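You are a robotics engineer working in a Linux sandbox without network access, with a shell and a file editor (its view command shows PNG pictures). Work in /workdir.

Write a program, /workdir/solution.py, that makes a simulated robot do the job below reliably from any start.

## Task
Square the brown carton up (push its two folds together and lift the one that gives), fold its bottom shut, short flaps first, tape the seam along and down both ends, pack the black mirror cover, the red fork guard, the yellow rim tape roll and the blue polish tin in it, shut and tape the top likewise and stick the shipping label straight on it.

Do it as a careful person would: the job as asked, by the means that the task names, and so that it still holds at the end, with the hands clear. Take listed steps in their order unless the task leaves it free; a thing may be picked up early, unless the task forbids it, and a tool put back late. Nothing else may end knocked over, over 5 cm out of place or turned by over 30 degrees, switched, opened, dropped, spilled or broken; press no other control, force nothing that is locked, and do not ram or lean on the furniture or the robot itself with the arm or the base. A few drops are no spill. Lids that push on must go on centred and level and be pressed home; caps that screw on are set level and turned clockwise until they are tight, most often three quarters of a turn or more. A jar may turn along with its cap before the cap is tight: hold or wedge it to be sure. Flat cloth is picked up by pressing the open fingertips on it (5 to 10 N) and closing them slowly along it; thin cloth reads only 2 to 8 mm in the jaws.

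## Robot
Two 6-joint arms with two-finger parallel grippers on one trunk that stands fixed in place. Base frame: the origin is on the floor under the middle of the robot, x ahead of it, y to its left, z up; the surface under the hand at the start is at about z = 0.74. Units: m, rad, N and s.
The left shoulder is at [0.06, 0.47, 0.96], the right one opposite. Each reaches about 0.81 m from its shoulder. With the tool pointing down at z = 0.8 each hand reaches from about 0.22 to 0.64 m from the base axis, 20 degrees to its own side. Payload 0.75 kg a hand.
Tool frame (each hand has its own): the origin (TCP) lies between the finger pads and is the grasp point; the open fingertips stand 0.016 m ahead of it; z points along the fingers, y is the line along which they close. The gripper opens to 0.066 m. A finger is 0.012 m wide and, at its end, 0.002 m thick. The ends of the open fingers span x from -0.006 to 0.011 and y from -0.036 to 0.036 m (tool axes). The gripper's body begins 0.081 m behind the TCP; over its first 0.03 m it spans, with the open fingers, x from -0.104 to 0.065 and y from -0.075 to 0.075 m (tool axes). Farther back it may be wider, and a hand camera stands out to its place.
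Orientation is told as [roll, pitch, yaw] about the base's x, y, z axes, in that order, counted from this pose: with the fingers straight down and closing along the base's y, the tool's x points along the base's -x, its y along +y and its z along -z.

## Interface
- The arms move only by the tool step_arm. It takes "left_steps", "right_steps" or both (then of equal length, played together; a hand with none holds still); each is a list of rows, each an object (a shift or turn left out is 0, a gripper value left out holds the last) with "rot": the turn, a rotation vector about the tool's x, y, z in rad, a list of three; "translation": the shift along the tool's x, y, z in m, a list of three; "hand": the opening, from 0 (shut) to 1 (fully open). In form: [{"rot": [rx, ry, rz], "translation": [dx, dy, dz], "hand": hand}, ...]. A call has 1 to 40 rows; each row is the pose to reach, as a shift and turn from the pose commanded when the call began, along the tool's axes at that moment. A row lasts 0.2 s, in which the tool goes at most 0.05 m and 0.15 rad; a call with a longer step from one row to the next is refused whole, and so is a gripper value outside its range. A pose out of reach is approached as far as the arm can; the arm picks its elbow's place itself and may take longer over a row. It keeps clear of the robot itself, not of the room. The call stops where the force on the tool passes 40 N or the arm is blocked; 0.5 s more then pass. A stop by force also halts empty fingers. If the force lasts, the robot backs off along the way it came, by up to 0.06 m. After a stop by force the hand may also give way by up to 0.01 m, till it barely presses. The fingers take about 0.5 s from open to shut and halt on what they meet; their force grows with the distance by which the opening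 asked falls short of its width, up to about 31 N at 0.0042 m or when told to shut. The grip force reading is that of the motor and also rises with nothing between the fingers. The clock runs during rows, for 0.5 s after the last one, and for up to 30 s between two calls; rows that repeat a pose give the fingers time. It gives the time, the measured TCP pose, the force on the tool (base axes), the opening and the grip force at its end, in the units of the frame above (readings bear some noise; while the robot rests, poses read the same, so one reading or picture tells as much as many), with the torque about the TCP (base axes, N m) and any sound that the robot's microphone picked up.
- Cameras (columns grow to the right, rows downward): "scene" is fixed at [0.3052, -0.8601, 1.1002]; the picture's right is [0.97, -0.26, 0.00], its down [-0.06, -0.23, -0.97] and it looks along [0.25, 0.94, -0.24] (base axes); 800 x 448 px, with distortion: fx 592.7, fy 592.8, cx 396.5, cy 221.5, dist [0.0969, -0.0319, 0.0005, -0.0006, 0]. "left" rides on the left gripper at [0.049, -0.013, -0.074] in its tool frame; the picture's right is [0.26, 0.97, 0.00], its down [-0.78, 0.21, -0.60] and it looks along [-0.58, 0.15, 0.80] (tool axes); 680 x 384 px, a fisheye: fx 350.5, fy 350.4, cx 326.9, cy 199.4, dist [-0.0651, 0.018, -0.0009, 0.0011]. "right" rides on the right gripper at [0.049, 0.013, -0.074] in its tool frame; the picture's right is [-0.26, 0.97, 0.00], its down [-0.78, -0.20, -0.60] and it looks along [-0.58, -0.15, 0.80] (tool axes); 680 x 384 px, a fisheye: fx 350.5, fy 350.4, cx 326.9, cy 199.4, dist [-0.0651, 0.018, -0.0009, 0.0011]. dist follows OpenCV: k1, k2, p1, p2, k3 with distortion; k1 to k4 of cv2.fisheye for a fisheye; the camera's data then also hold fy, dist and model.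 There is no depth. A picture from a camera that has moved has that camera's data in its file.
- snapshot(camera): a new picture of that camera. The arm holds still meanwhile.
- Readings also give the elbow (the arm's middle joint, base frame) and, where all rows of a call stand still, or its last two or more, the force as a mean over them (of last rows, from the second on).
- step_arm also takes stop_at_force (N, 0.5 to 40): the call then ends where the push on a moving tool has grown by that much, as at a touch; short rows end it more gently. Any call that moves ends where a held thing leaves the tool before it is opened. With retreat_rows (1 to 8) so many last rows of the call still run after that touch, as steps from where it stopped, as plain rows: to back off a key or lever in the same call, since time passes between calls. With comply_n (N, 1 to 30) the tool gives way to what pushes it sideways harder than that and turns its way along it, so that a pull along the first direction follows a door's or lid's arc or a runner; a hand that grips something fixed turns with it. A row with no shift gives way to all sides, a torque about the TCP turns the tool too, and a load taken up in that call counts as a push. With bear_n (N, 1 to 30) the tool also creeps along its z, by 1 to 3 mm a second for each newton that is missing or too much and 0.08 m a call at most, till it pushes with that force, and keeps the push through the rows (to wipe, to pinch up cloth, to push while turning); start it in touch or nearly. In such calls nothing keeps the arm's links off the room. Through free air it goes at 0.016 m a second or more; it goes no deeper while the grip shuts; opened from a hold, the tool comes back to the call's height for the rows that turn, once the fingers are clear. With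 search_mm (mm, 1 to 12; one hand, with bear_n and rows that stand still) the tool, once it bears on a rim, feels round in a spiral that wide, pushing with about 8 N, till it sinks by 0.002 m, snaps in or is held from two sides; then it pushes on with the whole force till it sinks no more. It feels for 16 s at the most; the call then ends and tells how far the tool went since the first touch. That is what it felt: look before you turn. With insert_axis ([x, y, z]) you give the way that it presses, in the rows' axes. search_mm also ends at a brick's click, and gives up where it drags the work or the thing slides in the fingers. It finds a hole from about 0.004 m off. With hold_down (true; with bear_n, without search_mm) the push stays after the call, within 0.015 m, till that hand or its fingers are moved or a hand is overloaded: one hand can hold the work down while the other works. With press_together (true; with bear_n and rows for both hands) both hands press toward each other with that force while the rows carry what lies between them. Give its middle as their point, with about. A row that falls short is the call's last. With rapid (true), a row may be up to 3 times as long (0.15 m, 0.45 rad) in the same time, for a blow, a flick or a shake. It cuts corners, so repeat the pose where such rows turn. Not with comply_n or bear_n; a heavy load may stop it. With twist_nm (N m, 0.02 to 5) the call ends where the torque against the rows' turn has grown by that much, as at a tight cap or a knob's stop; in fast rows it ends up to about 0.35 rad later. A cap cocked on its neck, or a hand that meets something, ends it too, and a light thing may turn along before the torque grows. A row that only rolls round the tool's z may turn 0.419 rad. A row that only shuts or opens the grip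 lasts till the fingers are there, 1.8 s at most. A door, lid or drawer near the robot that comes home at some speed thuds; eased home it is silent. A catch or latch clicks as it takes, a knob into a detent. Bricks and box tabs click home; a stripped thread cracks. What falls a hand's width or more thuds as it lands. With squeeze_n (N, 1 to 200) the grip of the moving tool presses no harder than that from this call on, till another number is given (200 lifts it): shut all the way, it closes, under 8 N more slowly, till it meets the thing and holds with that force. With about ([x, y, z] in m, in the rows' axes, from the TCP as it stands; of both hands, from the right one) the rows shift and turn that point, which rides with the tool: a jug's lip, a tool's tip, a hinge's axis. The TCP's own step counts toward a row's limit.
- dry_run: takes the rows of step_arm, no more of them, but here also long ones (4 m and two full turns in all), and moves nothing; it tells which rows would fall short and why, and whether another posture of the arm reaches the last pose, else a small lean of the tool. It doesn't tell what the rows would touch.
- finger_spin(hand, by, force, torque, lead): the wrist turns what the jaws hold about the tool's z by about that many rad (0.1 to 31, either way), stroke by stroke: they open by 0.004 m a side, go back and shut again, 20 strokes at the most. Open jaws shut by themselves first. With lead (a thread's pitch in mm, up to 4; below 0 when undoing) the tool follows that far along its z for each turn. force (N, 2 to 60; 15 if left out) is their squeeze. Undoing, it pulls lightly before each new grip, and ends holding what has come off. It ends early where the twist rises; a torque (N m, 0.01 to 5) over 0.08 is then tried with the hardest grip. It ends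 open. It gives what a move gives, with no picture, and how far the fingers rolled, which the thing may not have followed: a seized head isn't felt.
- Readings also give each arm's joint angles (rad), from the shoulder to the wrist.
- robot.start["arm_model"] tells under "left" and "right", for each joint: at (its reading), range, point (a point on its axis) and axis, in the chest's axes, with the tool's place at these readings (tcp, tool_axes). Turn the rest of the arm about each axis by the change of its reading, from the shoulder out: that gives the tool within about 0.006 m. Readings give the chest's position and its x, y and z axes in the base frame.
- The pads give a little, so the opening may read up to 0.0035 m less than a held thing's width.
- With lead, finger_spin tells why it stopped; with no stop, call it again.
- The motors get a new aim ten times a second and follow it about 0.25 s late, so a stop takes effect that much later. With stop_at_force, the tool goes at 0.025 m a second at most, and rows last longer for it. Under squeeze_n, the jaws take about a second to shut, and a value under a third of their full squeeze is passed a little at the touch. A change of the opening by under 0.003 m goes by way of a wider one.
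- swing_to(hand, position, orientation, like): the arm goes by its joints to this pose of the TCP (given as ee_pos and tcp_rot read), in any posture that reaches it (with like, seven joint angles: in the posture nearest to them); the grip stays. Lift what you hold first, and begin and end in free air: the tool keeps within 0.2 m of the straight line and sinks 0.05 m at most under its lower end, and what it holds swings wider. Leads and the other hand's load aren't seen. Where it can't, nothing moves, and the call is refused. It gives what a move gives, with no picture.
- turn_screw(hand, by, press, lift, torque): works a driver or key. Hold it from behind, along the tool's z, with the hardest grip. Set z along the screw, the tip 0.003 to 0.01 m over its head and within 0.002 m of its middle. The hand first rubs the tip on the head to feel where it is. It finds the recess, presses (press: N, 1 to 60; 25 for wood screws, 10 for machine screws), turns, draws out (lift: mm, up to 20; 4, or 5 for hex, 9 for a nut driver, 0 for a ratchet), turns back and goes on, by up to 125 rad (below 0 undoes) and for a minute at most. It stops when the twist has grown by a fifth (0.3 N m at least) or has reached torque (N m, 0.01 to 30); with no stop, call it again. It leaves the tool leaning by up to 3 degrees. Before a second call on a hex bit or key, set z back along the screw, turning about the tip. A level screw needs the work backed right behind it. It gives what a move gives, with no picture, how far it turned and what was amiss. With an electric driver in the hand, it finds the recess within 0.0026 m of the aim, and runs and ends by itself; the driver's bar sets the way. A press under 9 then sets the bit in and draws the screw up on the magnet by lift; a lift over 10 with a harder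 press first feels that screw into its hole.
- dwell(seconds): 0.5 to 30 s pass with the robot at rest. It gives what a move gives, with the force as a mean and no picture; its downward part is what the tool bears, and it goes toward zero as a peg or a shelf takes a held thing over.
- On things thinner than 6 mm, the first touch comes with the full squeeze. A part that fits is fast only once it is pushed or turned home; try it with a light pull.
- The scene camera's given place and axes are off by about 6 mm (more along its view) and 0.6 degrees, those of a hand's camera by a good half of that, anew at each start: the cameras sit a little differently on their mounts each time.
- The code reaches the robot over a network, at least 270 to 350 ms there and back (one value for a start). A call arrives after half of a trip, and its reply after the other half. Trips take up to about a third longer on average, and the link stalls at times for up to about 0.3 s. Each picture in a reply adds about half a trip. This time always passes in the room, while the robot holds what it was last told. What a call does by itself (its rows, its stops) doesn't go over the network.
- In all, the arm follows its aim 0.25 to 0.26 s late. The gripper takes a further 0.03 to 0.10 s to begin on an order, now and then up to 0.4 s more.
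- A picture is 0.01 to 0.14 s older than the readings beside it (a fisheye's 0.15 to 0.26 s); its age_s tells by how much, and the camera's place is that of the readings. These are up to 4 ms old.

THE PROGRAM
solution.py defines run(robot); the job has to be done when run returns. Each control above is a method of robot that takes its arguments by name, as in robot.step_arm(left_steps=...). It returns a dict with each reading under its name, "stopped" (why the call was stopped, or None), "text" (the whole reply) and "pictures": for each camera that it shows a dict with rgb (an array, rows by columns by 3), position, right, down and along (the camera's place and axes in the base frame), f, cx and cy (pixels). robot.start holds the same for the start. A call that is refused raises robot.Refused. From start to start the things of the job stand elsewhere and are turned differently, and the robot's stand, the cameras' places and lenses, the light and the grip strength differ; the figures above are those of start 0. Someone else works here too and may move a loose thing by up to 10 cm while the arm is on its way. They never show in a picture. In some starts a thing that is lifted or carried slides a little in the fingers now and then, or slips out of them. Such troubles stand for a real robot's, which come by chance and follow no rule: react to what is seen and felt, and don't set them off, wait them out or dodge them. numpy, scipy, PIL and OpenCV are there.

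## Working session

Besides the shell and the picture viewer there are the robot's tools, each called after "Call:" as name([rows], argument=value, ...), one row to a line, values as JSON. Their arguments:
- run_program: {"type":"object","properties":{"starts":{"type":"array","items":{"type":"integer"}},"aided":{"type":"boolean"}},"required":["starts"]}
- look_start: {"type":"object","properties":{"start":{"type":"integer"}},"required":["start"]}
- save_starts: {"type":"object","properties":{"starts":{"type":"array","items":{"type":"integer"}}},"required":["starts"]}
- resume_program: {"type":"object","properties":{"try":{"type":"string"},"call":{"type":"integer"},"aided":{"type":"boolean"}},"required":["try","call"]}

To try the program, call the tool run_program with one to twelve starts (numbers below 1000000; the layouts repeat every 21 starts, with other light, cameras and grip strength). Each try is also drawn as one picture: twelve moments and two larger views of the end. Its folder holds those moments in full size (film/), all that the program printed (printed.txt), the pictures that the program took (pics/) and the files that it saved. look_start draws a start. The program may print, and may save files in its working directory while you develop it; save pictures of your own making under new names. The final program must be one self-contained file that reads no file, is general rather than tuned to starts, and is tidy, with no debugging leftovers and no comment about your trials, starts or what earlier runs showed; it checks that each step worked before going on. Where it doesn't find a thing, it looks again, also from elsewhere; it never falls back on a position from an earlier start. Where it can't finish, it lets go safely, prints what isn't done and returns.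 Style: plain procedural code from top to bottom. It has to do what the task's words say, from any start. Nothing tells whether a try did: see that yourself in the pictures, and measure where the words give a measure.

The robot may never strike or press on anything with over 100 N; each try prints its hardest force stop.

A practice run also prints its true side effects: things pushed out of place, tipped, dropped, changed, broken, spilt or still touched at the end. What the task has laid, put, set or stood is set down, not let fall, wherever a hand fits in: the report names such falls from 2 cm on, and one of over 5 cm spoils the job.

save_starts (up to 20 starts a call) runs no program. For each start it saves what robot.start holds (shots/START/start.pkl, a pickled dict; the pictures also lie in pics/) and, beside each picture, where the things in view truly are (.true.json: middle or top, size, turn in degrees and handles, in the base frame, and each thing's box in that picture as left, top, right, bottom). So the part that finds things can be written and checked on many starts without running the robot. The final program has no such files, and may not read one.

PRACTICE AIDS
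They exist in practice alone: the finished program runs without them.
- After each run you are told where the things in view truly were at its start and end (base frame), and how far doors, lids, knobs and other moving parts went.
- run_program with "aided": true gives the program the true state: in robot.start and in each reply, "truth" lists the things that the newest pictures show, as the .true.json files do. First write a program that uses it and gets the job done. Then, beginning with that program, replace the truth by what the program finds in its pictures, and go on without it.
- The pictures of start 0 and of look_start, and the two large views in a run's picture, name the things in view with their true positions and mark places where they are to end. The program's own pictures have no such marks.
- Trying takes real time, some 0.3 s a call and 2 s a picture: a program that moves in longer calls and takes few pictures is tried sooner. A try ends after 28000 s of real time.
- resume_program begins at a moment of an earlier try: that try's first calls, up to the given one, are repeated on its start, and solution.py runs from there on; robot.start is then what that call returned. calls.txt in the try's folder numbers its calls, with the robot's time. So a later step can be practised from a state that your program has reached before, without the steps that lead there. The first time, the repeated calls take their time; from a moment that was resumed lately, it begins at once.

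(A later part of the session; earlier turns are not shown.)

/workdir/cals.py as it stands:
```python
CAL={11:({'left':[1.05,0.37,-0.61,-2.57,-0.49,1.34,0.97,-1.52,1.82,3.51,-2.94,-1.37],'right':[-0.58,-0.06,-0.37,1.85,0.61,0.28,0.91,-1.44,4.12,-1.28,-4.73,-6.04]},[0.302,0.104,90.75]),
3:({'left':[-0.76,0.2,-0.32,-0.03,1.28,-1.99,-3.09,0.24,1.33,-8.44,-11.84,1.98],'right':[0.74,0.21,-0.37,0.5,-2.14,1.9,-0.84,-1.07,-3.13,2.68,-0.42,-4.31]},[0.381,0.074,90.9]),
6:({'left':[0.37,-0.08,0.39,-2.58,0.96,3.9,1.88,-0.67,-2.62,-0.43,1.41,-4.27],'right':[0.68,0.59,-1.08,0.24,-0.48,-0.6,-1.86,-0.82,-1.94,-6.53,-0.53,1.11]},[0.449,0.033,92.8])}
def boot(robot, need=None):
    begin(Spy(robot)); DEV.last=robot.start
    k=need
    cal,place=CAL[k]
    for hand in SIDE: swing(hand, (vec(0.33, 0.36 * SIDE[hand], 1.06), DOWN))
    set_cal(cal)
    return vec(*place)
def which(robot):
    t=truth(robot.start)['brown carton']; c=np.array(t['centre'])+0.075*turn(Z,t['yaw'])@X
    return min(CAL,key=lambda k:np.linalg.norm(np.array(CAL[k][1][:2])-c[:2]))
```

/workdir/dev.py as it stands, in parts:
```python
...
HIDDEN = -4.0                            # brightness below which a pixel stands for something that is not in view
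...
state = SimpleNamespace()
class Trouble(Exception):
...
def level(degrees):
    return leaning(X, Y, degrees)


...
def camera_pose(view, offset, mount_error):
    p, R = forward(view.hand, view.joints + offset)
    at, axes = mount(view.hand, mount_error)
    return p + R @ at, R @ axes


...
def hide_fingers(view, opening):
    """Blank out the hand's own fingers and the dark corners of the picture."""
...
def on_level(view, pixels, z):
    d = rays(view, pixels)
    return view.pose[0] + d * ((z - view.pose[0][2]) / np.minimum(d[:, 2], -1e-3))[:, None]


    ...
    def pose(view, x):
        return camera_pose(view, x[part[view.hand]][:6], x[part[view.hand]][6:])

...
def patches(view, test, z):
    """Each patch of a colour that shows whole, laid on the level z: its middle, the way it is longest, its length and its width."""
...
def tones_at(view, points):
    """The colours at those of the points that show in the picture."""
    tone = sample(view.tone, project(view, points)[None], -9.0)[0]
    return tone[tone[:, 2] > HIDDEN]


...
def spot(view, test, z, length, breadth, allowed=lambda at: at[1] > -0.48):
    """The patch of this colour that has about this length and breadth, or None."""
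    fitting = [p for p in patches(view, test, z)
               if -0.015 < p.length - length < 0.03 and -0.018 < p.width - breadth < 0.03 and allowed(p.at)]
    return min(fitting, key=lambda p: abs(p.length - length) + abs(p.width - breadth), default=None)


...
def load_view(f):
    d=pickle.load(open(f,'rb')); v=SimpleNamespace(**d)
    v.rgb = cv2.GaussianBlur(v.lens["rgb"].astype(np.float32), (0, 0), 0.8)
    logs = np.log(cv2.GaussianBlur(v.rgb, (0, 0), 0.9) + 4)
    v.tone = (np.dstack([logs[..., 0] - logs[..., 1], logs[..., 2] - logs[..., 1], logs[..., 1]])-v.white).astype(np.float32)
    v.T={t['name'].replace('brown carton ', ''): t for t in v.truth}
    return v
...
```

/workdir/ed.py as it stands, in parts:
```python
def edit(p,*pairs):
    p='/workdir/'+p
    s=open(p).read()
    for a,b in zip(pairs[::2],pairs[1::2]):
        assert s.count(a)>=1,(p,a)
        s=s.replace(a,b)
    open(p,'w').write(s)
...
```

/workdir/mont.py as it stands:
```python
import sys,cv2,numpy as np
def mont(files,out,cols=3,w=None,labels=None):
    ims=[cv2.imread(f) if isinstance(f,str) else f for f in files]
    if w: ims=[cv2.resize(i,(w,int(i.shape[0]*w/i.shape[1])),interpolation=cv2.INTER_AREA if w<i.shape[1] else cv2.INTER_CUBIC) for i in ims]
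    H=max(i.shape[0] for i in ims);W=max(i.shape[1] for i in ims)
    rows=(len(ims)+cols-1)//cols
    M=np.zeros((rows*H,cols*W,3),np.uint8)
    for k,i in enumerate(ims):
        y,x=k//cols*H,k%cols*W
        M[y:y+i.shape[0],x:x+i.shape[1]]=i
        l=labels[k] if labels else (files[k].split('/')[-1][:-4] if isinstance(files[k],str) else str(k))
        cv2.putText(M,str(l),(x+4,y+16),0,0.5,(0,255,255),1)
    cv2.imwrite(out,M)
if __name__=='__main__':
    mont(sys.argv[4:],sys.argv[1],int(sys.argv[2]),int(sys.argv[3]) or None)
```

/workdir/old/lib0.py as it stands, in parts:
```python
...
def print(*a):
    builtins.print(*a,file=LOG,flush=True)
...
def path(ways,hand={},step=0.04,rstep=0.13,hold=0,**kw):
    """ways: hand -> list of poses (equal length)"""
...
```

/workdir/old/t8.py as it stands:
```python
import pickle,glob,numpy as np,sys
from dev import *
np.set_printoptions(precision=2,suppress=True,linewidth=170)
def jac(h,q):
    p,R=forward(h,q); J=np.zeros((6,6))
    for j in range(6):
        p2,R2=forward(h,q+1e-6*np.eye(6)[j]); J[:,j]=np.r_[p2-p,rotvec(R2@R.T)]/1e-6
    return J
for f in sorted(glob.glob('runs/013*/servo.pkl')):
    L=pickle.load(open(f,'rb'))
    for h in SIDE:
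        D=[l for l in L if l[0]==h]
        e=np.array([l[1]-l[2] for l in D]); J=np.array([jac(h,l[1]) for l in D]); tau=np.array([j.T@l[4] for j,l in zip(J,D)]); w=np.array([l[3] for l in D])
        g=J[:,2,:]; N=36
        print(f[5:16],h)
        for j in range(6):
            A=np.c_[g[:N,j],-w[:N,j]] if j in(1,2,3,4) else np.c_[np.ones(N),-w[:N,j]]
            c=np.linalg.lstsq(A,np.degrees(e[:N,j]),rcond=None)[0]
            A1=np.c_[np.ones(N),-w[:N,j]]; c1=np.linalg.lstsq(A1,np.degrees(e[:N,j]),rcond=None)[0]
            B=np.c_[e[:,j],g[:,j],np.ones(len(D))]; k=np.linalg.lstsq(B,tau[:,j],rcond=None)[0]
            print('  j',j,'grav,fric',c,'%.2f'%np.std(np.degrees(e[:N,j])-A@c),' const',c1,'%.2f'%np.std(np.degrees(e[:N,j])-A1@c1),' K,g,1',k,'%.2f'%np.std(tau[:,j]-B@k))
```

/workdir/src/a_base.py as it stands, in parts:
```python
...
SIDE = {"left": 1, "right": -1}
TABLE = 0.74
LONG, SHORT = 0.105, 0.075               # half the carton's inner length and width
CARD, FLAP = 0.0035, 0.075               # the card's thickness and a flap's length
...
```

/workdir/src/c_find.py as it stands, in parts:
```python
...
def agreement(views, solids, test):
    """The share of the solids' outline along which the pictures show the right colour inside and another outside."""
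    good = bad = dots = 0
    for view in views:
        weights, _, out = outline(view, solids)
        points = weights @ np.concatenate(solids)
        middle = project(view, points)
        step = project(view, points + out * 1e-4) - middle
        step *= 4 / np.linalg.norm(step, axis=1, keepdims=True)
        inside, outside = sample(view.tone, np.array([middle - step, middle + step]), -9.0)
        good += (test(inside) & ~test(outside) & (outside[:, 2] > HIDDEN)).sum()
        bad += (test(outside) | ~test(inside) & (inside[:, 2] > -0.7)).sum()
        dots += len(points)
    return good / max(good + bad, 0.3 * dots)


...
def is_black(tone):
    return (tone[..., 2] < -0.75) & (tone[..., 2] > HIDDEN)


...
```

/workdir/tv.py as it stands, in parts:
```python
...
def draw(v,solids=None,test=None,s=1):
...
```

```bash
cd /workdir && cat src/z_dev.py trace.py exp.py mk sm fl lg tv.py ed.py tmp/t8.py
```

```text
# ================= DEV ONLY
import builtins, pickle, time
np.set_printoptions(precision=3, suppress=True, linewidth=170)
LOG = open('log.txt', 'w') if __name__ != 'dev' else None
def log(*a):
    builtins.print(*a, file=LOG, flush=True)
DEV = SimpleNamespace(n=0, verbose=True, pics=[], servo=[])
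class Spy:
    def __init__(self, robot): self.r = robot; self.start = robot.start; self.Refused = robot.Refused
    def __getattr__(self, name):
        def call(**kw):
            r = getattr(self.r, name)(**kw); DEV.n += 1; DEV.last = r
            keep={k:v for k,v in vars(state).items() if k not in ('robot','reply') and not k.startswith('view')}
            pickle.dump(keep,open('state_%d.pkl'%(BASE+DEV.n),'wb'))
            extra = [l for l in r['text'].split('\n') if not l.startswith(('t:', 'left_', 'right_', 'chest', 'left joints', 'right joints', 'taken', 'stops so far'))]
            if getattr(DEV,'quiet',0): extra=[l for l in extra if not l.startswith('heard')]
            if extra and name != 'snapshot': log('   !! #%d' % (BASE+DEV.n), extra)
            return r
        return call
def truth(r=None):
    return {t['name'].replace('brown carton ', ''): t for t in (r or DEV.last).get('truth', [])}
def show(tag='', what=('wall', 'flap', 'carton', 'gun'), hands='lr'):
    out = []
    for n, t in sorted(truth().items()):
        if not any(w in n for w in what) or "leaflet" in n: continue
        if 'now' in t: out.append('%s %d' % (''.join(w[0] for w in n.split()).upper(), t['now']))
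        else: out.append('%s %s y%d t%s' % (n.split()[-1], t.get('centre', t.get('top')), t['yaw'], t.get('tilt')))
    hs = []
    for h in SIDE:
        if h[0] in hands: hs.append('%s e%s F%s w%.0f' % (h[0].upper(), ((where(h)[0] - aim(h)[0]) * 1000).round(0).astype(int), np.round(state.reply[h + '_ft_force']).astype(int), width(h) * 1000))
    log('#%d %s' % (BASE+DEV.n, tag), ' '.join(hs), '|', ', '.join(out))
def snap(c='scene'):
    return state.robot.snapshot(camera=c)
def set_cal(cal):
    for h in SIDE:
        a = state.arm[h]; a.offset, a.mount = np.radians(cal[h][:6]), np.array(cal[h][6:]) / 1000; a.target = a.target + a.offset
def get_cal():
    return {h: np.r_[np.degrees(state.arm[h].offset), state.arm[h].mount * 1000].round(2).tolist() for h in SIDE}

_play=play
def play(c,g,o):
    r=_play(c,g,o)
    if r:
        for h in c:
            a=state.arm[h]; DEV.servo.append((h,read_joints(h),inverse(h,a.command,a.target),a.way.copy(),np.r_[state.reply[h+'_ft_force'],state.reply[h+'_moment']]))
        pickle.dump(DEV.servo,open('servo.pkl','wb'))
    return r
_look=look
def look(hand):
    v=_look(hand); DEV.pics.append(dict(n=DEV.n,hand=hand,pose=v.pose,joints=v.joints,lens={k:x for k,x in v.lens.items()},truth=DEV.last.get('truth',[]),white=state.white[hand],hands={h:where(h) for h in SIDE},widths={h:width(h) for h in SIDE}))
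    pickle.dump(DEV.pics[-1],open('view%03d.pkl'%DEV.n,'wb'))
    return v
def load_view(f):
    d=pickle.load(open(f,'rb')); v=SimpleNamespace(**d)
    v.rgb = cv2.GaussianBlur(v.lens["rgb"].astype(np.float32), (0, 0), 0.8)
    logs = np.log(cv2.GaussianBlur(v.rgb, (0, 0), 0.9) + 4)
    v.tone = (np.dstack([logs[..., 0] - logs[..., 1], logs[..., 2] - logs[..., 1], logs[..., 1]])-v.white).astype(np.float32)
    v.T={t['name'].replace('brown carton ', ''): t for t in v.truth}
    return v
def cs(d): return np.cos(np.radians(d)),np.sin(np.radians(d))
def theta():
    T=truth()
    for n in ('right wall','left wall'):
        if n in T: return T[n]['now']
    return 180-T['back wall']['now'] if 'back wall' in T else -1
def tips(opening):
    return np.array([[x,s*(0.033*opening+t),0.016] for x in(-0.001,0.0094) for s in(1,-1) for t in (0,0.002)])
def onfloor(point,R,p,opening):
    """point above p, lowest fingertip corner at p's height"""
    pose=placed(point,R,p); low=(tips(opening)@R.T)[:,2].min()+pose[0][2]
    return pose[0]+Z*(p[2]-low),R

SAVED=None; BASE=0
def resume(robot):
    begin(Spy(robot)); DEV.last=robot.start
    if SAVED: vars(state).update(pickle.loads(SAVED))
    else: set_cal(CAL[3][0])
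def compliance(hand,q=None):
    q=state.arm[hand].target if q is None else q
    p=forward(hand,q)[0]; J=np.array([forward(hand,q+1e-5*e)[0]-p for e in np.eye(6)]).T/1e-5
    return J@np.diag(1/STIFFNESS)@J.T

# ================= DEV tracing
def _fmt(x):
    if isinstance(x,SimpleNamespace):
        if hasattr(x,'flaps'): return 'box(%s a%.1f sk%.1f fl%s)'%(x.at[:2].round(4),x.angle,x.skew,x.flaps.round().astype(int))
        if hasattr(x,'handle'): return 'gun(%s a%.1f)'%(x.at[:2].round(4),x.angle)
        if hasattr(x,'length'): return 'patch(%s h%.1f %.0fx%.0f)'%(x.at[:2].round(4),heading(x.along),x.length*1000,x.width*1000)
        return 'ns'
    if isinstance(x,tuple): return '('+', '.join(map(_fmt,x))+')'
    if isinstance(x,np.ndarray): return str(x.round(4)).replace('\n','')
    if isinstance(x,float): return '%.3f'%x
    return str(x)[:80]
def _tr(words):
    out=[]
    for n,t in sorted(truth().items()):
        if not any(w in n for w in words) or 'leaflet' in n: continue
        if 'now' in t: out.append('%s %d'%(''.join(w[0] for w in n.split()).upper(),t['now']))
        else: out.append('%s %s y%.1f t%s'%(n.split()[-1],np.array(t.get('centre',t.get('top'))),t['yaw'],t.get('tilt')))
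    return ', '.join(out)
DEV.depth=0
def trace(name,words=None,enter=False,snapshot=False):
    f=globals()[name]
    def g(*a,**k):
        if enter: log('  '*DEV.depth+'> #%d t%.0f %s'%(BASE+DEV.n,DEV.last.get('t',0),name), *[x for x in a if isinstance(x,str)])
        DEV.depth+=1
        try: r=f(*a,**k)
        finally: DEV.depth-=1
        if snapshot and getattr(DEV,'snaps',0): snap()
        log('  '*DEV.depth+'< #%d %s = %s'%(BASE+DEV.n,name,_fmt(r)), '| '+_tr(words) if words else '')
        return r
    globals()[name]=g
BOX=('wall','flap','carton')
for _n in ('square_up','turn_to','splay','fold_flaps','tape_seam','turn_over','pack','stick_label','lay_tape','take_gun','pack_one','let_go'): trace(_n,enter=True)
for _n in ('calibrate','find_standing','find_lying','fit_lying'): trace(_n,BOX)
for _n in ('choose_places','stand_up','push_folds','overbend','fold_short_flaps','fold_long_flaps','is_taped','shows_tape','still_there','take_label','return_gun','fit_shape','agreement','give','fit_arms'): trace(_n)
trace('seek',('gun','cover','guard','roll','tin','label')); 
_sight_gun=sight_gun
def sight_gun(frame):
    r=_sight_gun(frame); t=truth().get('tape gun') or next((t for n,t in truth().items() if 'gun' in n),None)
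    if r: log('      held',(r[0]*1000).round(1),'rot',np.degrees(rotvec(r[1]@settled_grip()[1].T)).round(1), t and {k:t[k] for k in t if k in ('centre','yaw','tilt','axes')})
    return r
_go=go
def go(ways,*a,**k):
    r=_go(ways,*a,**k)
    if not r or max(map(lag,ways))>0.008: log('  '*DEV.depth+'  ~ #%d'%(BASE+DEV.n),r,' '.join('%s e%s F%s'%(h[0].upper(),((where(h)[0]-aim(h)[0])*1000).round().astype(int),np.round(state.reply[h+'_ft_force']).astype(int)) for h in ways))
    return r
def roller_true():
    T=truth(); t=T.get('red tape gun'); b=T.get('brown carton')
    if b: DEV.carton=b
    b=getattr(DEV,'carton',None)
    if not t or not b or t['centre'][2]<0.8: return ''
    p,R=where('right'); c=np.array(t['centre']); v=unit(c-np.array(t['handles'][0]))
    b0=R[:,1]*np.sign(R[:,1]@v); hub=unit(np.cross(v,b0)); a=turn(hub,-10.5)@v
    Rg=np.column_stack([a,np.cross(hub,a),hub]); at=R.T@a; r=c+Rg@GUN_ROLLER
    d=level(158+wrap(b['yaw']-158,180)); n=np.cross(d,Z); w=np.array(b['centre']); m=w-n*0.0768*np.sign((w-state.box.at)@n); m[2]=state.box.at[2]+CARD/2
    return 'roller d%.0f n%.0f z%.0f el%.1f tilt%.1f box%s/%.0f'%(((r-m)@d+0.1085)*1e3,(r-m)@n*1e3,(r-m)[2]*1e3,np.degrees(np.arctan2(at[0],at[2])),np.degrees(np.arcsin(hub[2])),m[:2].round(3),heading(d))
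_move=move
def move(hand,*a,**k):
    r=_move(hand,*a,**k)
    if hand=='right' and state.box and holds_gun() and width('right')<0.03 and roller_true(): log('      #%d'%(BASE+DEV.n),roller_true())
    return r
_both=both
def both(pose,*a,**k):
    r=_both(pose,*a,**k)
    if pose.__name__ in getattr(DEV,'watch',()): show('   '+pose.__name__+str([x for x in a[-1] if np.isscalar(x)]),('right wall','left wall','back wall','flap','carton'))
    return r
_choose=choose_places
def choose_places(place):
    state.site=_choose(place); return state.site
whole=run
def run(robot):
    DEV.last=robot.start; DEV.watch=('corner_pose',)
    whole(Spy(robot))
#!/bin/bash
# ./mk [run call]
cd /workdir; cat src/[a-y]*.py src/z_dev.py > dev.py; cat dev.py trace.py exp.py > solution.py
if [ -n "$1" ]; then python3 - $1 $2 >> solution.py <<'PY'
import sys,glob
f=glob.glob('runs/%s*/state_%s.pkl'%tuple(sys.argv[1:3]))
print('BASE=%s'%sys.argv[2])
if f: print('SAVED=%r'%open(f[0],'rb').read())
else: print('no saved state',file=sys.stderr)
PY
fi
python3 -m py_compile solution.py
#!/bin/bash
# summary of the runs with this prefix
for d in $(ls -d /workdir/runs/$1*); do echo "== $d $(grep -c . $d/calls.txt) calls"; grep -v "rip\|snap'" $d/log.txt | grep "!!\|False\|= None |" | sed 's/np.float64//g' | cut -c1-${2:-170} | head -${3:-14}; tail -3 $d/printed.txt; done
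#!/bin/bash
# ./fl RUN FROM TO [WIDTH]: filtered log lines between call numbers
python3 - "$@" <<'P'
import sys,re,glob
d=sorted(glob.glob('/workdir/runs/%s'%sys.argv[1]))[-1]; a,b=int(sys.argv[2]),int(sys.argv[3]); w=int(sys.argv[4]) if len(sys.argv)>4 else 170; n=0
for l in open(d+'/log.txt'):
    m=re.search(r'#(\d+)',l); n=int(m[1]) if m else n
    if a<=n<=b and not re.search(r"fit_shape|'heard: (rip(, )?)+'\]",l): print(re.sub(r'np.float64| +(?= )','',l.rstrip())[:w])
P
#!/bin/bash
d=$(ls -d /workdir/runs/* | sort -t/ -k4 -n | tail -1); [ -n "$2" ] && d=$(ls -d /workdir/runs/$2*|tail -1); echo $d; cat $d/log.txt | sed 's/[A-Z][BT]F -\?0, //g; s/BW [0-9]*, //; s/LW [0-9]*, //' | cut -c1-${1:-200}; tail -15 $d/printed.txt
from dev import *
import glob
from cals import CAL
from mont import mont
state.arm={h:SimpleNamespace(mount=np.array(CAL[3][0][h][6:])/1000) for h in SIDE}
def V(run): 
    out=[]
    for f in sorted(glob.glob('runs/%s*/view*.pkl'%run)):
        v=load_view(f); v.f=f
        out.append(hide_fingers(v,getattr(v,'widths',{}).get(v.hand,0.066)))
    return out
def draw(v,solids=None,test=None,s=1):
    a=v.lens['rgb'][...,::-1].copy(); h=v.tone[...,2]<HIDDEN; a[h]=a[h]//2+np.array([60,0,0],np.uint8)
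    if test is not None:
        for c in cv2.findContours(test(v.tone).astype(np.uint8),cv2.RETR_LIST,cv2.CHAIN_APPROX_NONE)[0]: cv2.drawContours(a,[c],0,(255,0,255),1)
    if solids is not None:
        d=outline(v,solids)
        for p in project(v,d[0]@np.concatenate(solids)): cv2.circle(a,(int(round(p[0])),int(round(p[1]))),1,(0,255,255),-1)
    return a
def edit(p,*pairs):
    p='/workdir/'+p
    s=open(p).read()
    for a,b in zip(pairs[::2],pairs[1::2]):
        assert s.count(a)>=1,(p,a)
        s=s.replace(a,b)
    open(p,'w').write(s)
def swap(p,start,end,new):
    p='/workdir/'+p
    s=open(p).read(); a=s.index(start); b=s.index(end,a+1) if end else len(s)
    open(p,'w').write(s[:a]+new+s[b:])
import sys; sys.path.insert(0,'/workdir')
from tv import *
import dev
run,n=sys.argv[1],int(sys.argv[2]); x=np.array(eval(sys.argv[3])); rim=float(sys.argv[4])
import glob
d=glob.glob('/workdir/runs/%s'%run)[0]
vars(state).update(pickle.load(open(d+'/state_%d.pkl'%n,'rb')))
ims=[]
for k in (n-1,n):
    v=hide_fingers(load_view(d+'/view%03d.pkl'%k),0.066)
    solids=standing_shape(x,rim); im=np.clip(v.lens['rgb'][...,::-1]*1.3,0,255).astype(np.uint8).copy()
    w,_,out=outline(v,solids); P=w@np.concatenate(solids); m=project(v,P); st=project(v,P+out*1e-4)-m; st*=4/np.linalg.norm(st,axis=1,keepdims=True)
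    i,o=sample(v.tone,np.array([m-st,m+st]),-9.0)
    good=is_carton(i)&~is_carton(o)&(o[:,2]>HIDDEN); b1=is_carton(o); b2=~is_carton(i)&(i[:,2]>-0.7)
    for p,g,a,b in zip(m,good,b1,b2): cv2.circle(im,tuple(p.astype(int)),2,(0,255,0) if g else (0,0,255) if a else (255,0,0) if b else (128,128,128),-1)
    print(good.sum(),b1.sum(),b2.sum(),len(m), np.median(o[b1],0) if b1.any() else '', np.median(i[b2],0) if b2.any() else '', np.median(i[good],0))
    ims+=[im,cv2.cvtColor((is_carton(v.tone)*255).astype(np.uint8),cv2.COLOR_GRAY2BGR)]
from mont import mont
mont(ims,'/workdir/tmp/m.png',2)
```

```bash
cd /workdir && python3 - <<'P'
from ed import *
edit('src/a_base.py','TABLE = 0.74\n','TABLE, NEAR_EDGE = 0.74, 0.31            # the table\'s height, and how far out its near edge may lie\n')
edit('src/c_find.py','''        bad += (test(outside) | ~test(inside) & (inside[:, 2] > -0.7)).sum()
''','''        over_table = on_level(view, middle + step, TABLE)[:, 0] > NEAR_EDGE      # the floor may have the colour of card
        bad += (test(outside) & over_table | ~test(inside) & (inside[:, 2] > -0.7)).sum()
''')
P
./mk; ./sm 063 200 30 | head -150
```

```text
== /workdir/runs/063_start0 480 calls
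  < #196 is_taped = False 
== /workdir/runs/063_start1 278 calls
   !! #152 ['right hand out of reach, approached as far as the arm can: row 2 (row 2: joint 4 at its end (1 is at the shoulder); short by 0.016 m and 0.122 rad)']
      ~ #152 False R e[0 0 0] F[-5 -3 -5]
   !! #155 ['right hand out of reach, approached as far as the arm can: row 3 (row 3: joint 4 at its end (1 is at the shoulder); short by 0.012 m and 0.035 rad)']
      ~ #155 False R e[0 0 0] F[ 5  2 -2]
  < #165 is_taped = False 
   !! #179 ['right hand out of reach, approached as far as the arm can: row 1 (row 1: joint 6 at its end (1 is at the shoulder); short by 0.012 m and 0.105 rad)']
      ~ #179 False R e[0 0 0] F[ 0  1 -7]
   !! #183 ['right hand out of reach, approached as far as the arm can: row 7 (row 7: joint 6 at its end (1 is at the shoulder); short by 0.029 m and 0.035 rad)']
      ~ #183 False R e[0 0 0] F[-5 -2 -6]
   !! #185 ['right hand out of reach, approached as far as the arm can: row 10 (row 10: joint 6 at its end (1 is at the shoulder); short by 0.011 m and 0.017 rad)']
      ~ #185 False R e[0 0 0] F[ 1 -1 -2]
   !! #187 ['right hand out of reach, approached as far as the arm can: row 1 (row 1: joint 6 at its end (1 is at the shoulder); short by 0.018 m and 0.035 rad)']
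      ~ #187 False R e[0 0 0] F[-1 -1  1]
  < #192 is_taped = False 
   !! #221 ['right hand out of reach, approached as far as the arm can: row 28 (row 28: joint 4 at its end (1 is at the shoulder); short by 0.026 m and 0.035 rad)']
      ~ #221 False R e[0 0 0] F[-5 -5 -8]
   !! #225 ['right hand out of reach, approached as far as the arm can: row 23 (row 23: joint 4 at its end (1 is at the shoulder); short by 0.013 m and 0.122 rad)']
      ~ #225 False R e[0 0 0] F[ 2  1 -1]
   !! #229 ['right hand out of reach, approached as far as the arm can: row 2 (row 2: joint 4 at its end (1 is at the shoulder); short by 0.032 m and 0.035 rad)']
      ~ #229 False R e[0 0 0] F[-2  0 -3]
  < #235 is_taped = False 
   !! #261 ['right hand out of reach, approached as far as the arm can: row 1 (row 1: joint 6 at its end (1 is at the shoulder); short by 0.014 m and 0.105 rad)']
      ~ #261 False R e[0 0 0] F[-1  0 -7]
   !! #265 ['right hand out of reach, approached as far as the arm can: row 6 (row 6: joint 6 at its end (1 is at the shoulder); short by 0.009 m and 0.017 rad)']
      ~ #265 False R e[0 0 0] F[-5 -1 -7]
   !! #267 ['right hand out of reach, approached as far as the arm can: row 9 (row 9: joint 6 at its end (1 is at the shoulder); short by 0.01 m and 0.017 rad)']
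      ~ #267 False R e[0 0 0] F[ 0  1 -1]
   !! #269 ['right hand out of reach, approached as far as the arm can: row 1 (row 1: joint 6 at its end (1 is at the shoulder); short by 0.01 m and 0.017 rad)']
      ~ #269 False R e[0 0 0] F[-4 -2 -1]
  < #274 is_taped = False 
Stopped: the tape does not lie along the seam and down both ends. Not done: taping the bottom, packing, folding the top, taping the top, labelling.
== /workdir/runs/063_start10 105 calls
   !! #41 ["right hand out of reach, approached as far as the arm can: row 6 (row 6: the arm would meet the robot's body; short by 0.005 m and 0.0 rad)"]
      ~ #41 False L e[0 0 0] F[-5  8 18] R e[0 0 0] F[1 1 1]
  < #46 push_folds = False 
Stopped: the carton could not be opened and stood up. Not done: squaring up, folding the bottom, taping the bottom, packing, folding the top, taping the top, labelling.
== /workdir/runs/063_start2 298 calls
Stopped: the fork guard was not found. Not done: packing, folding the top, taping the top, labelling.
== /workdir/runs/063_start3 472 calls
    < #247 still_there = False 
    < #254 still_there = False 
    < #261 still_there = False 
   !! #310 ['stopped in row 6 (left hand): the held thing left the tool; the commanded pose is now the measured one']
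      ~ #310 False L e[0 0 0] F[-2  0  0]
   !! #393 ['stopped in row 10 (right hand): the held thing left the tool; the commanded pose is now the measured one']
      ~ #393 False R e[0 0 0] F[1 1 2]
Stopped: the label was not found. Not done: labelling.
== /workdir/runs/063_start5 311 calls
  < #184 is_taped = False 
  < #225 is_taped = False 
  < #266 is_taped = False 
  < #307 is_taped = False 
Stopped: the tape does not lie along the seam and down both ends. Not done: taping the bottom, packing, folding the top, taping the top, labelling.
== /workdir/runs/063_start6 438 calls
== /workdir/runs/063_start9 297 calls
      ~ #164 False R e[0 0 0] F[6 5 4]
    < #180 shows_tape = False 
  < #180 is_taped = False 
      ~ #205 False R e[0 0 0] F[6 4 3]
    < #221 shows_tape = False 
  < #221 is_taped = False 
   !! #230 ['stopped in row 3 (right hand): the held thing left the tool; the commanded pose is now the measured one']
      ~ #230 False R e[0 0 0] F[-1  0  2]
   !! #240 ['right hand out of reach, approached as far as the arm can: row 23 (row 23: joint 4 at its end (1 is at the shoulder); short by 0.006 m and 0.07 rad)']
      ~ #240 False R e[0 0 0] F[ 5  4 -3]
   !! #244 ['right hand out of reach, approached as far as the arm can: row 5 (row 5: joint 4 at its end (1 is at the shoulder); short by 0.031 m and 0.017 rad)']
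      ~ #244 False R e[0 0 0] F[-1  1 -4]
    < #252 shows_tape = False 
  < #252 is_taped = False 
   !! #277 ['right hand out of reach, approached as far as the arm can: row 4 (row 4: joint 4 at its end (1 is at the shoulder); short by 0.008 m and 0.035 rad)']
      ~ #277 False R e[0 0 0] F[4 5 5]
    < #293 shows_tape = False 
  < #293 is_taped = False 
Stopped: the tape does not lie along the seam and down both ends. Not done: taping the bottom, packing, folding the top, taping the top, labelling.
```

```bash
cd /workdir && ./fl 063_start2 225 300 190
```

```text
 < #252 seek = patch([0.442 0.276] h139.4 131x46) | cover [0.278 0.262 0.755] y-98.0 t0, tin [0.566 0.493 0.754] y-73.0 t0, guard [0.436 0.275 0.753] y139.0 t0, gun [ 0.432 -0.296 0.769] y5.
 < #255 still_there = True
 ~ #262 True L e[ 1 0 -10] F[-2 2 -3]
 < #262 pack_one = None
 > #262 t610 pack_one fork guard
 ~ #293 True L e[ 3 -28 2] F[-11 -12 -1]
> #294 t0 let_go
< #298 let_go = None
```

```bash
cd /workdir && ./fl 063_start2 235 300 400; ls runs/063_start2/ | grep view | tail -30 | tr '\n' ' '; cat > tmp/t9.py <<'P'
import sys; sys.path.insert(0,'/workdir')
from tv import *
import dev
run=sys.argv[1]; test=getattr(dev,sys.argv[2]); ns=[int(a) for a in sys.argv[3:]]
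d=glob.glob('/workdir/runs/%s'%run)[0]
ims=[]
for n in ns:
    vars(state).update(pickle.load(open(d+'/state_%d.pkl'%n,'rb')))
    v=load_view(d+'/view%03d.pkl'%n); v=hide_fingers(v,v.widths[v.hand])
    ims.append(draw(v,None,test))
    print(n,v.hand,[(p.at[:2].round(3),round(p.length*1000),round(p.width*1000)) for p in patches(v,test,0.755)])
from mont import mont
mont(ims,'/workdir/tmp/m.png',2)
P
python3 tmp/t9.py 063_start2 is_black 252 255
```

```text
 < #252 seek = patch([0.442 0.276] h139.4 131x46) | cover [0.278 0.262 0.755] y-98.0 t0, tin [0.566 0.493 0.754] y-73.0 t0, guard [0.436 0.275 0.753] y139.0 t0, gun [ 0.432 -0.296 0.769] y5.0 t0, label [ 0.68 -0.219 0.815] y-107.0 t0, roll [0.631 0.225 0.75 ] y159.0 t0
 < #255 still_there = True
 ~ #262 True L e[ 1 0 -10] F[-2 2 -3]
 < #262 pack_one = None
 > #262 t610 pack_one fork guard
 ~ #293 True L e[ 3 -28 2] F[-11 -12 -1]
> #294 t0 let_go
< #298 let_go = None
view157.pkl view180.pkl view181.pkl view184.pkl view187.pkl view202.pkl view203.pkl view220.pkl view221.pkl view225.pkl view228.pkl view231.pkl view234.pkl view237.pkl view240.pkl view243.pkl view246.pkl view249.pkl view252.pkl view255.pkl view267.pkl view270.pkl view273.pkl view276.pkl view279.pkl view282.pkl view285.pkl view288.pkl view291.pkl view294.pkl 252 left [(array([0.442, 0.276]), 131, 46), (array([0.237, 0.057]), 37, 5)]
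255 left [(array([0.64 , 0.211]), 23, 17)]
```

View /workdir/tmp/m.png

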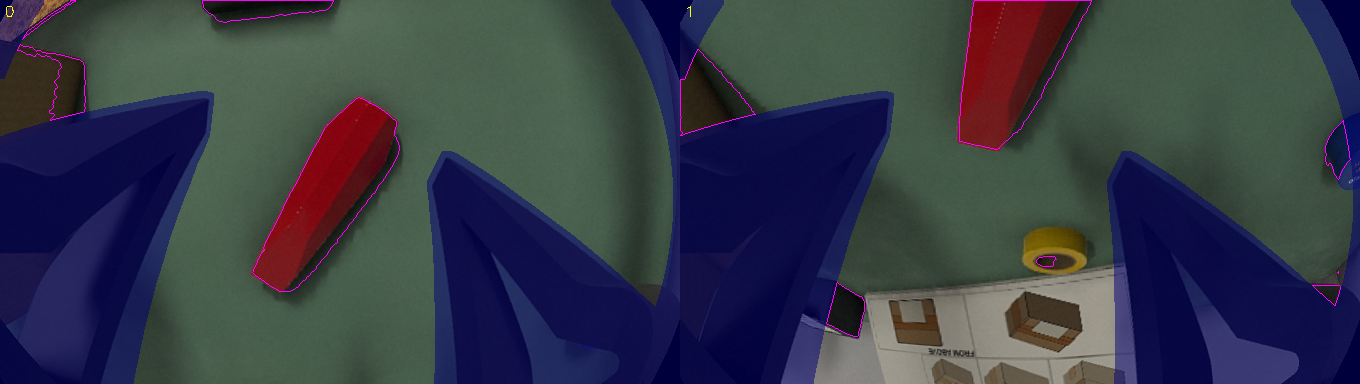

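```bash
cd /workdir && python3 - <<'P'
from ed import *
edit('src/c_find.py','''    return (tone[..., 2] < -0.75) & (tone[..., 2] > HIDDEN)
''','''    return (tone[..., 2] < -0.75) & (tone[..., 2] > HIDDEN) & (tone[..., 0] < 0.8) & (tone[..., 1] < 0.55)
''')
P
./mk; ls runs/063_start2/ | grep view | head -20 | tr '\n' ' '; python3 tmp/t9.py 063_start2 is_black 4 7 225 243 246 249
```

```text
view004.pkl view005.pkl view007.pkl view008.pkl view011.pkl view013.pkl view015.pkl view017.pkl view019.pkl view021.pkl view024.pkl view026.pkl view028.pkl view030.pkl view032.pkl view034.pkl view039.pkl view040.pkl view058.pkl view059.pkl 4 left [(array([0.38 , 0.017]), 62, 6)]
7 left [(array([0.625, 0.244]), 31, 20), (array([0.53 , 0.064]), 47, 5)]
225 left [(array([0.601, 0.503]), 44, 15)]
243 left [(array([0.6  , 0.494]), 50, 19), (array([0.463, 0.291]), 118, 12), (array([0.651, 0.254]), 22, 9), (array([0.635, 0.221]), 31, 29)]
246 left [(array([0.208, 0.377]), 22, 8)]
249 left [(array([0.635, 0.219]), 31, 24), (array([0.456, 0.286]), 108, 7)]
```

View /workdir/tmp/m.png

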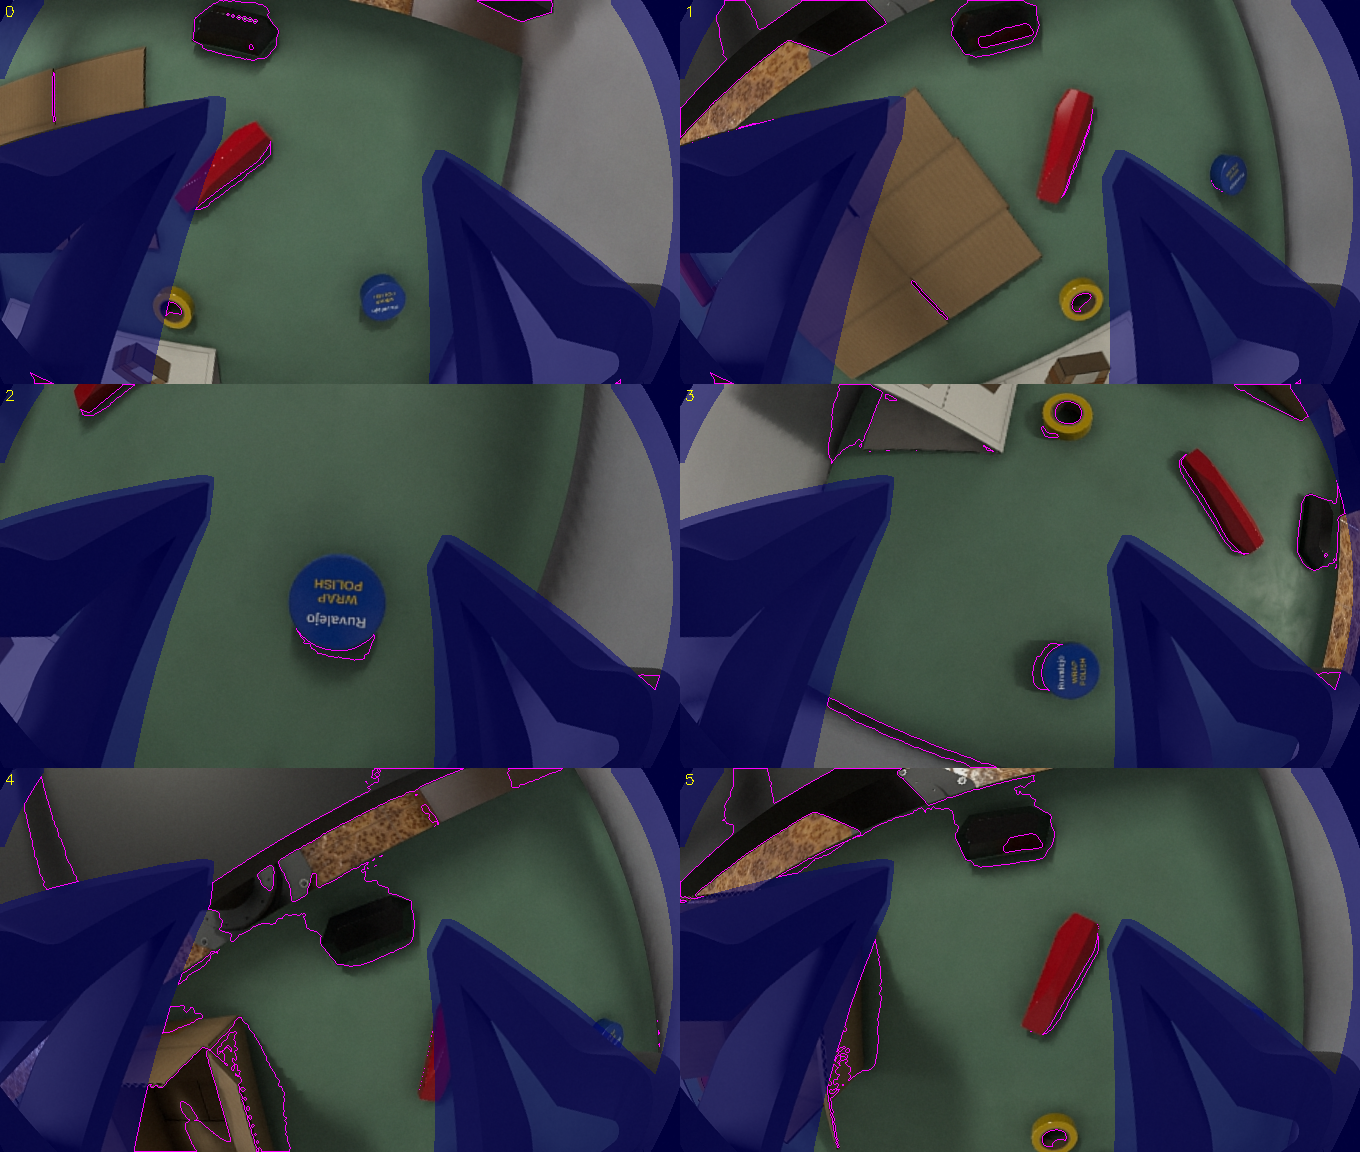

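```bash
cd /workdir && cat > tmp/t10.py <<'P'
import sys; sys.path.insert(0,'/workdir')
from tv import *
import dev
for d in sorted(glob.glob('/workdir/runs/06[0-3]_*')+glob.glob('/workdir/runs/059*')):
    fs=sorted(glob.glob(d+'/view*.pkl'))
    if not glob.glob(d+'/state_40.pkl'): continue
    S=pickle.load(open(d+'/state_40.pkl','rb')); vars(state).update(S)
    I=[];O=[]
    for f in fs:
        v=load_view(f)
        if v.hand!='left': continue
        t=[t for n,t in v.T.items() if 'cover' in n]
        if not t or abs(t[0]['centre'][2]-0.755)>0.003: continue
        t=t[0]; v.pose=camera_pose(v,state.arm['left'].offset,state.arm['left'].mount); hide_fingers(v,v.widths['left'])
        c=np.array(t['centre']); a=level(t['yaw']); b=level(t['yaw']+90)
        if (v.pose[0][2]-0.755)/np.linalg.norm(v.pose[0]-c)<0.7: continue
        P=np.array([c+u*a+w*b+0.008*Z for u in np.linspace(-0.035,0.035,8) for w in np.linspace(-0.012,0.012,4)])
        Q=np.array([c+u*a+w*b-0.015*Z for u in np.linspace(-0.06,0.06,8) for w in (-0.045,0.045)])
        I+=list(tones_at(v,P)); O+=list(tones_at(v,Q))
    if I: 
        I=np.array(I);O=np.array(O)
        print(d[-12:],len(I),c[:2],'in',np.percentile(I[:,2],[5,50,90,97]).round(2),np.median(I[:,:2],0).round(2),'out',np.percentile(O[:,2],[2,10,50]).round(2),np.median(O[O[:,2]<np.percentile(O[:,2],20),:2],0).round(2),'white',np.exp(v.white[2]).round())
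P
python3 tmp/t10.py
```

```text
s/059_start0 128 [0.632 0.313] in [-1.3  -1.1  -0.45  0.02] [0.25 0.16] out [-0.21 -0.13  0.01] [-0.    0.01] white 125.0
/059_start11 337 [0.553 0.352] in [-1.77 -1.02 -0.86 -0.65] [0.27 0.14] out [-0.06 -0.02  0.07] [ 0.01 -0.02] white 94.0
s/059_start4 424 [0.505 0.273] in [-1.95 -1.18 -1.01 -0.52] [0.26 0.13] out [-0.17 -0.1  -0.03] [-0.01 -0.  ] white 104.0
s/059_start9 186 [0.297 0.239] in [-2.12 -1.56 -1.12 -1.06] [0.27 0.13] out [-0.77 -0.56  0.02] [0.01 0.01] white 125.0
s/060_start0 160 [0.632 0.313] in [-1.28 -1.08 -0.46 -0.07] [0.25 0.16] out [-0.21 -0.11 -0.  ] [-0.01  0.01] white 125.0
s/060_start2 98 [0.278 0.262] in [-1.93 -1.46 -1.07 -0.88] [0.28 0.14] out [-0.74 -0.7  -0.13] [0.01 0.02] white 112.0
s/060_start7 205 [0.372 0.258] in [-1.73 -1.48 -1.05 -0.62] [0.27 0.16] out [-0.28 -0.08 -0.01] [-0.02 -0.  ] white 139.0
s/060_start8 96 [0.343 0.343] in [-1.79 -1.11 -0.21 -0.04] [0.25 0.16] out [-0.14 -0.05  0.04] [ 0.01 -0.  ] white 94.0
s/063_start0 413 [0.632 0.313] in [-1.38 -1.1  -0.56 -0.14] [0.26 0.16] out [-0.2  -0.13 -0.01] [-0.    0.01] white 104.0
s/063_start1 75 [0.333 0.345] in [-2.36 -1.42 -1.04 -0.8 ] [0.27 0.15] out [-0.14 -0.06  0.02] [ 0.01 -0.01] white 117.0
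/063_start10 40 [0.605 0.302] in [-1.19 -1.07 -0.96 -0.84] [0.28 0.15] out [-2.17 -0.39 -0.01] [ 0.03 -0.01] white 124.0
s/063_start2 418 [0.278 0.262] in [-2.14 -1.52 -0.94 -0.49] [0.29 0.13] out [-0.89 -0.8  -0.21] [0.02 0.01] white 97.0
s/063_start3 434 [0.309 0.455] in [-2.03 -1.36 -0.87 -0.67] [0.27 0.16] out [-0.42 -0.31  0.03] [0.01 0.01] white 125.0
s/063_start5 77 [0.288 0.297] in [-1.94 -1.51 -1.18 -0.82] [0.27 0.12] out [-0.59 -0.52 -0.17] [ 0.01 -0.  ] white 113.0
s/063_start6 293 [0.354 0.414] in [-2.11 -1.33 -0.94 -0.68] [0.24 0.15] out [-0.18 -0.13  0.03] [0.01 0.01] white 106.0
s/063_start9 214 [0.297 0.239] in [-2.09 -1.5  -1.16 -1.08] [0.27 0.12] out [-0.72 -0.31  0.05] [0.01 0.01] white 93.0
```

```bash
cd /workdir && python3 - <<'P'
from ed import *
edit('src/c_find.py','''    return (tone[..., 2] < -0.75) & (tone[..., 2] > HIDDEN) & (tone[..., 0] < 0.8) & (tone[..., 1] < 0.55)
''','''    return (np.hypot(tone[..., 0] - 0.28, tone[..., 1] - 0.15) < 0.19) & (tone[..., 2] < -0.4) & (tone[..., 2] > HIDDEN)
''')
P
./mk; cat > tmp/t11.py <<'P'
import sys; sys.path.insert(0,'/workdir')
from tv import *
import dev
G={'cover':(is_black,(0.102,0.049,0.03)),'guard':(is_red,(0.13,0.042,0.025)),'roll':(is_yellow,(0.056,0.056,0.02)),'tin':(is_blue,(0.056,0.056,0.028)),'label':(is_white,(0.114,0.076,0.15))}
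from multiprocessing import Pool
def one(d):
    fs=sorted(glob.glob(d+'/view*.pkl'))
    if not glob.glob(d+'/state_40.pkl'): return ''
    S=pickle.load(open(d+'/state_40.pkl','rb')); vars(state).update(S)
    R={g:[] for g in G}
    for f in fs:
        v=load_view(f); n=int(f[-7:-4])
        v.pose=camera_pose(v,state.arm[v.hand].offset,state.arm[v.hand].mount); hide_fingers(v,v.widths[v.hand])
        for g,(test,size) in G.items():
            t=[t for nm,t in v.T.items() if g in nm]
            z=TABLE+size[2]/2
            p=spot(v,test,z,*size[:2],lambda at: at[1]>-0.08 if g!='label' else at[1]<0)
            if p:
                e=np.linalg.norm(p.at[:2]-t[0].get('centre')[:2]) if t else 9
                R[g].append((n,int(e*1000)))
    return d[-12:]+' '+' | '.join('%s e%d/%d %s'%(g,sum(n<36 and e<15 for n,e in r),sum(n>36 and e<15 for n,e in r),[x for x in r if x[1]>=15] or '') for g,r in R.items())
for s in Pool(4).map(one,sorted(glob.glob('/workdir/runs/06[0-9]_*')+glob.glob('/workdir/runs/059*'))): s and print(s[:260])
P
python3 tmp/t11.py
```

```text
s/059_start0 cover e1/5  | guard e1/5  | roll e2/6  | tin e0/1  | label e0/3 
/059_start11 cover e2/10  | guard e1/1 [(278, 22)] | roll e1/7  | tin e2/12 [(265, 33)] | label e1/7 
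s/059_start4 cover e2/14  | guard e2/1 [(264, 19), (277, 20)] | roll e5/2  | tin e1/15 [(161, 16), (264, 33), (265, 33)] | label e0/15 
s/059_start9 cover e2/1  | guard e2/2  | roll e4/9  | tin e2/9  | label e1/9 
s/060_start0 cover e1/3 [(59, 320)] | guard e1/1  | roll e2/1  | tin e0/1  | label e0/7 
s/060_start2 cover e3/0  | guard e3/0  | roll e1/10  | tin e2/0  | label e0/0 
s/060_start7 cover e2/0 [(91, 422)] | guard e1/0 [(24, 23), (32, 22)] | roll e2/0  | tin e0/3  | label e0/3 
s/060_start8 cover e2/0  | guard e1/0  | roll e0/3  | tin e1/3  | label e0/2 [(77, 20)]
s/063_start0 cover e1/16 [(129, 308), (150, 308), (170, 21), (172, 21), (196, 307), (213, 15)] | guard e1/11  | roll e2/14 [(431, 83)] | tin e0/9 [(96, 24), (354, 29), (355, 31)] | label e0/33 
s/063_start1 cover e3/1  | guard e2/3  | roll e0/10  | tin e0/14  | label e0/13 
/063_start10 cover e0/8 [(89, 17)] | guard e2/5  | roll e1/9  | tin e1/0  | label e0/0 
s/063_start2 cover e3/10 [(79, 460), (91, 467)] | guard e4/6  | roll e2/20  | tin e2/8 [(91, 16), (109, 33), (124, 30)] | label e0/14 
s/063_start3 cover e1/5  | guard e1/7 [(24, 20), (32, 27), (222, 18)] | roll e2/19  | tin e2/15 [(354, 29), (355, 38)] | label e1/7 
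s/063_start5 cover e0/6  | guard e1/7  | roll e4/0  | tin e2/0 [(91, 33)] | label e0/16 
s/063_start6 cover e1/2 [(122, 325)] | guard e1/8  | roll e2/9 [(156, 18), (158, 17)] | tin e0/12 [(204, 21), (313, 29), (314, 38)] | label e0/16 
s/063_start9 cover e2/0  | guard e2/5  | roll e4/15  | tin e2/16  | label e1/17 
```

```bash
cd /workdir && ./fl 063_start3 225 330 260 | grep -v agreement; python3 tmp/t9.py 063_start3 is_black 244 247
```

```text
 < #244 seek = patch([0.305 0.459] h82.8 100x50) | cover [0.309 0.455 0.755] y-99.0 t0, tin [0.444 0.308 0.754] y96.0 t0, feeder [ 0.561 -0.185 0.777] y-90.0 t0, guard [0.476 0.427 0.753] y81.0 t0, gun [ 0.366 -0.273 0.769] y9.0 t0, label [ 0.535 -0.185 0.815]
 < #247 still_there = False
 < #251 seek = patch([0.306 0.459] h82.9 100x50) | cover [0.309 0.455 0.755] y-99.0 t0, tin [0.444 0.308 0.754] y96.0 t0, feeder [ 0.561 -0.185 0.777] y-90.0 t0, guard [0.476 0.427 0.753] y81.0 t0, gun [ 0.366 -0.273 0.769] y9.0 t0, label [ 0.535 -0.185 0.815]
 < #254 still_there = False
 < #258 seek = patch([0.305 0.459] h83.0 100x50) | cover [0.309 0.455 0.755] y-99.0 t0, tin [0.444 0.308 0.754] y96.0 t0, feeder [ 0.561 -0.185 0.777] y-90.0 t0, guard [0.476 0.427 0.753] y81.0 t0, gun [ 0.366 -0.273 0.769] y9.0 t0, label [ 0.535 -0.185 0.815]
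 < #261 still_there = False
 < #265 seek = patch([0.305 0.459] h82.6 99x48) | cover [0.309 0.455 0.755] y-99.0 t0, tin [0.444 0.308 0.754] y96.0 t0, feeder [ 0.561 -0.185 0.777] y-90.0 t0, guard [0.476 0.427 0.753] y81.0 t0, gun [ 0.366 -0.273 0.769] y9.0 t0, label [ 0.535 -0.185 0.815] 
 < #268 still_there = True
 < #275 pack_one = None
 > #275 t610 pack_one fork guard
 < #289 seek = patch([0.472 0.434] h82.8 134x41) | cover [ 0.314 -0.016 0.762] y-116.0 t0, tin [0.444 0.308 0.754] y96.0 t0, guard [0.476 0.427 0.753] y81.0 t0, gun [ 0.366 -0.273 0.769] y9.0 t0, label [ 0.535 -0.185 0.815] y-90.0 t0, roll [0.571 0.298 0.75 ] 
 < #292 still_there = True
 < #299 pack_one = None
 > #299 t655 pack_one rim tape roll
 < #304 seek = patch([0.57 0.305] h119.5 59x59) | cover [ 0.314 -0.016 0.762] y-116.0 t0, tin [0.444 0.308 0.754] y96.0 t0, guard [ 0.424 -0.053 0.76 ] y64.0 t0, gun [ 0.366 -0.273 0.769] y9.0 t0, label [ 0.535 -0.185 0.815] y-90.0 t0, roll [0.571 0.298 0.75 ]
 < #307 still_there = True
 !! #310 ['stopped in row 6 (left hand): the held thing left the tool; the commanded pose is now the measured one']
 ~ #310 False L e[0 0 0] F[-2 0 0]
 ~ #311 True L e[ 7 -2 16] F[0 1 8]
 < #325 seek = patch([0.549 0.339] h2.5 59x59) | cover [ 0.314 -0.016 0.762] y-116.0 t0, tin [0.444 0.308 0.754] y96.0 t0, guard [ 0.424 -0.053 0.76 ] y64.0 t0, gun [ 0.366 -0.273 0.769] y9.0 t0, label [ 0.535 -0.185 0.815] y-90.0 t0, roll [0.551 0.333 0.75 ] 
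 < #328 still_there = True
244 left [(array([0.302, 0.459]), 80, 38)]
247 left [(array([0.668, 0.363]), 92, 16)]
```

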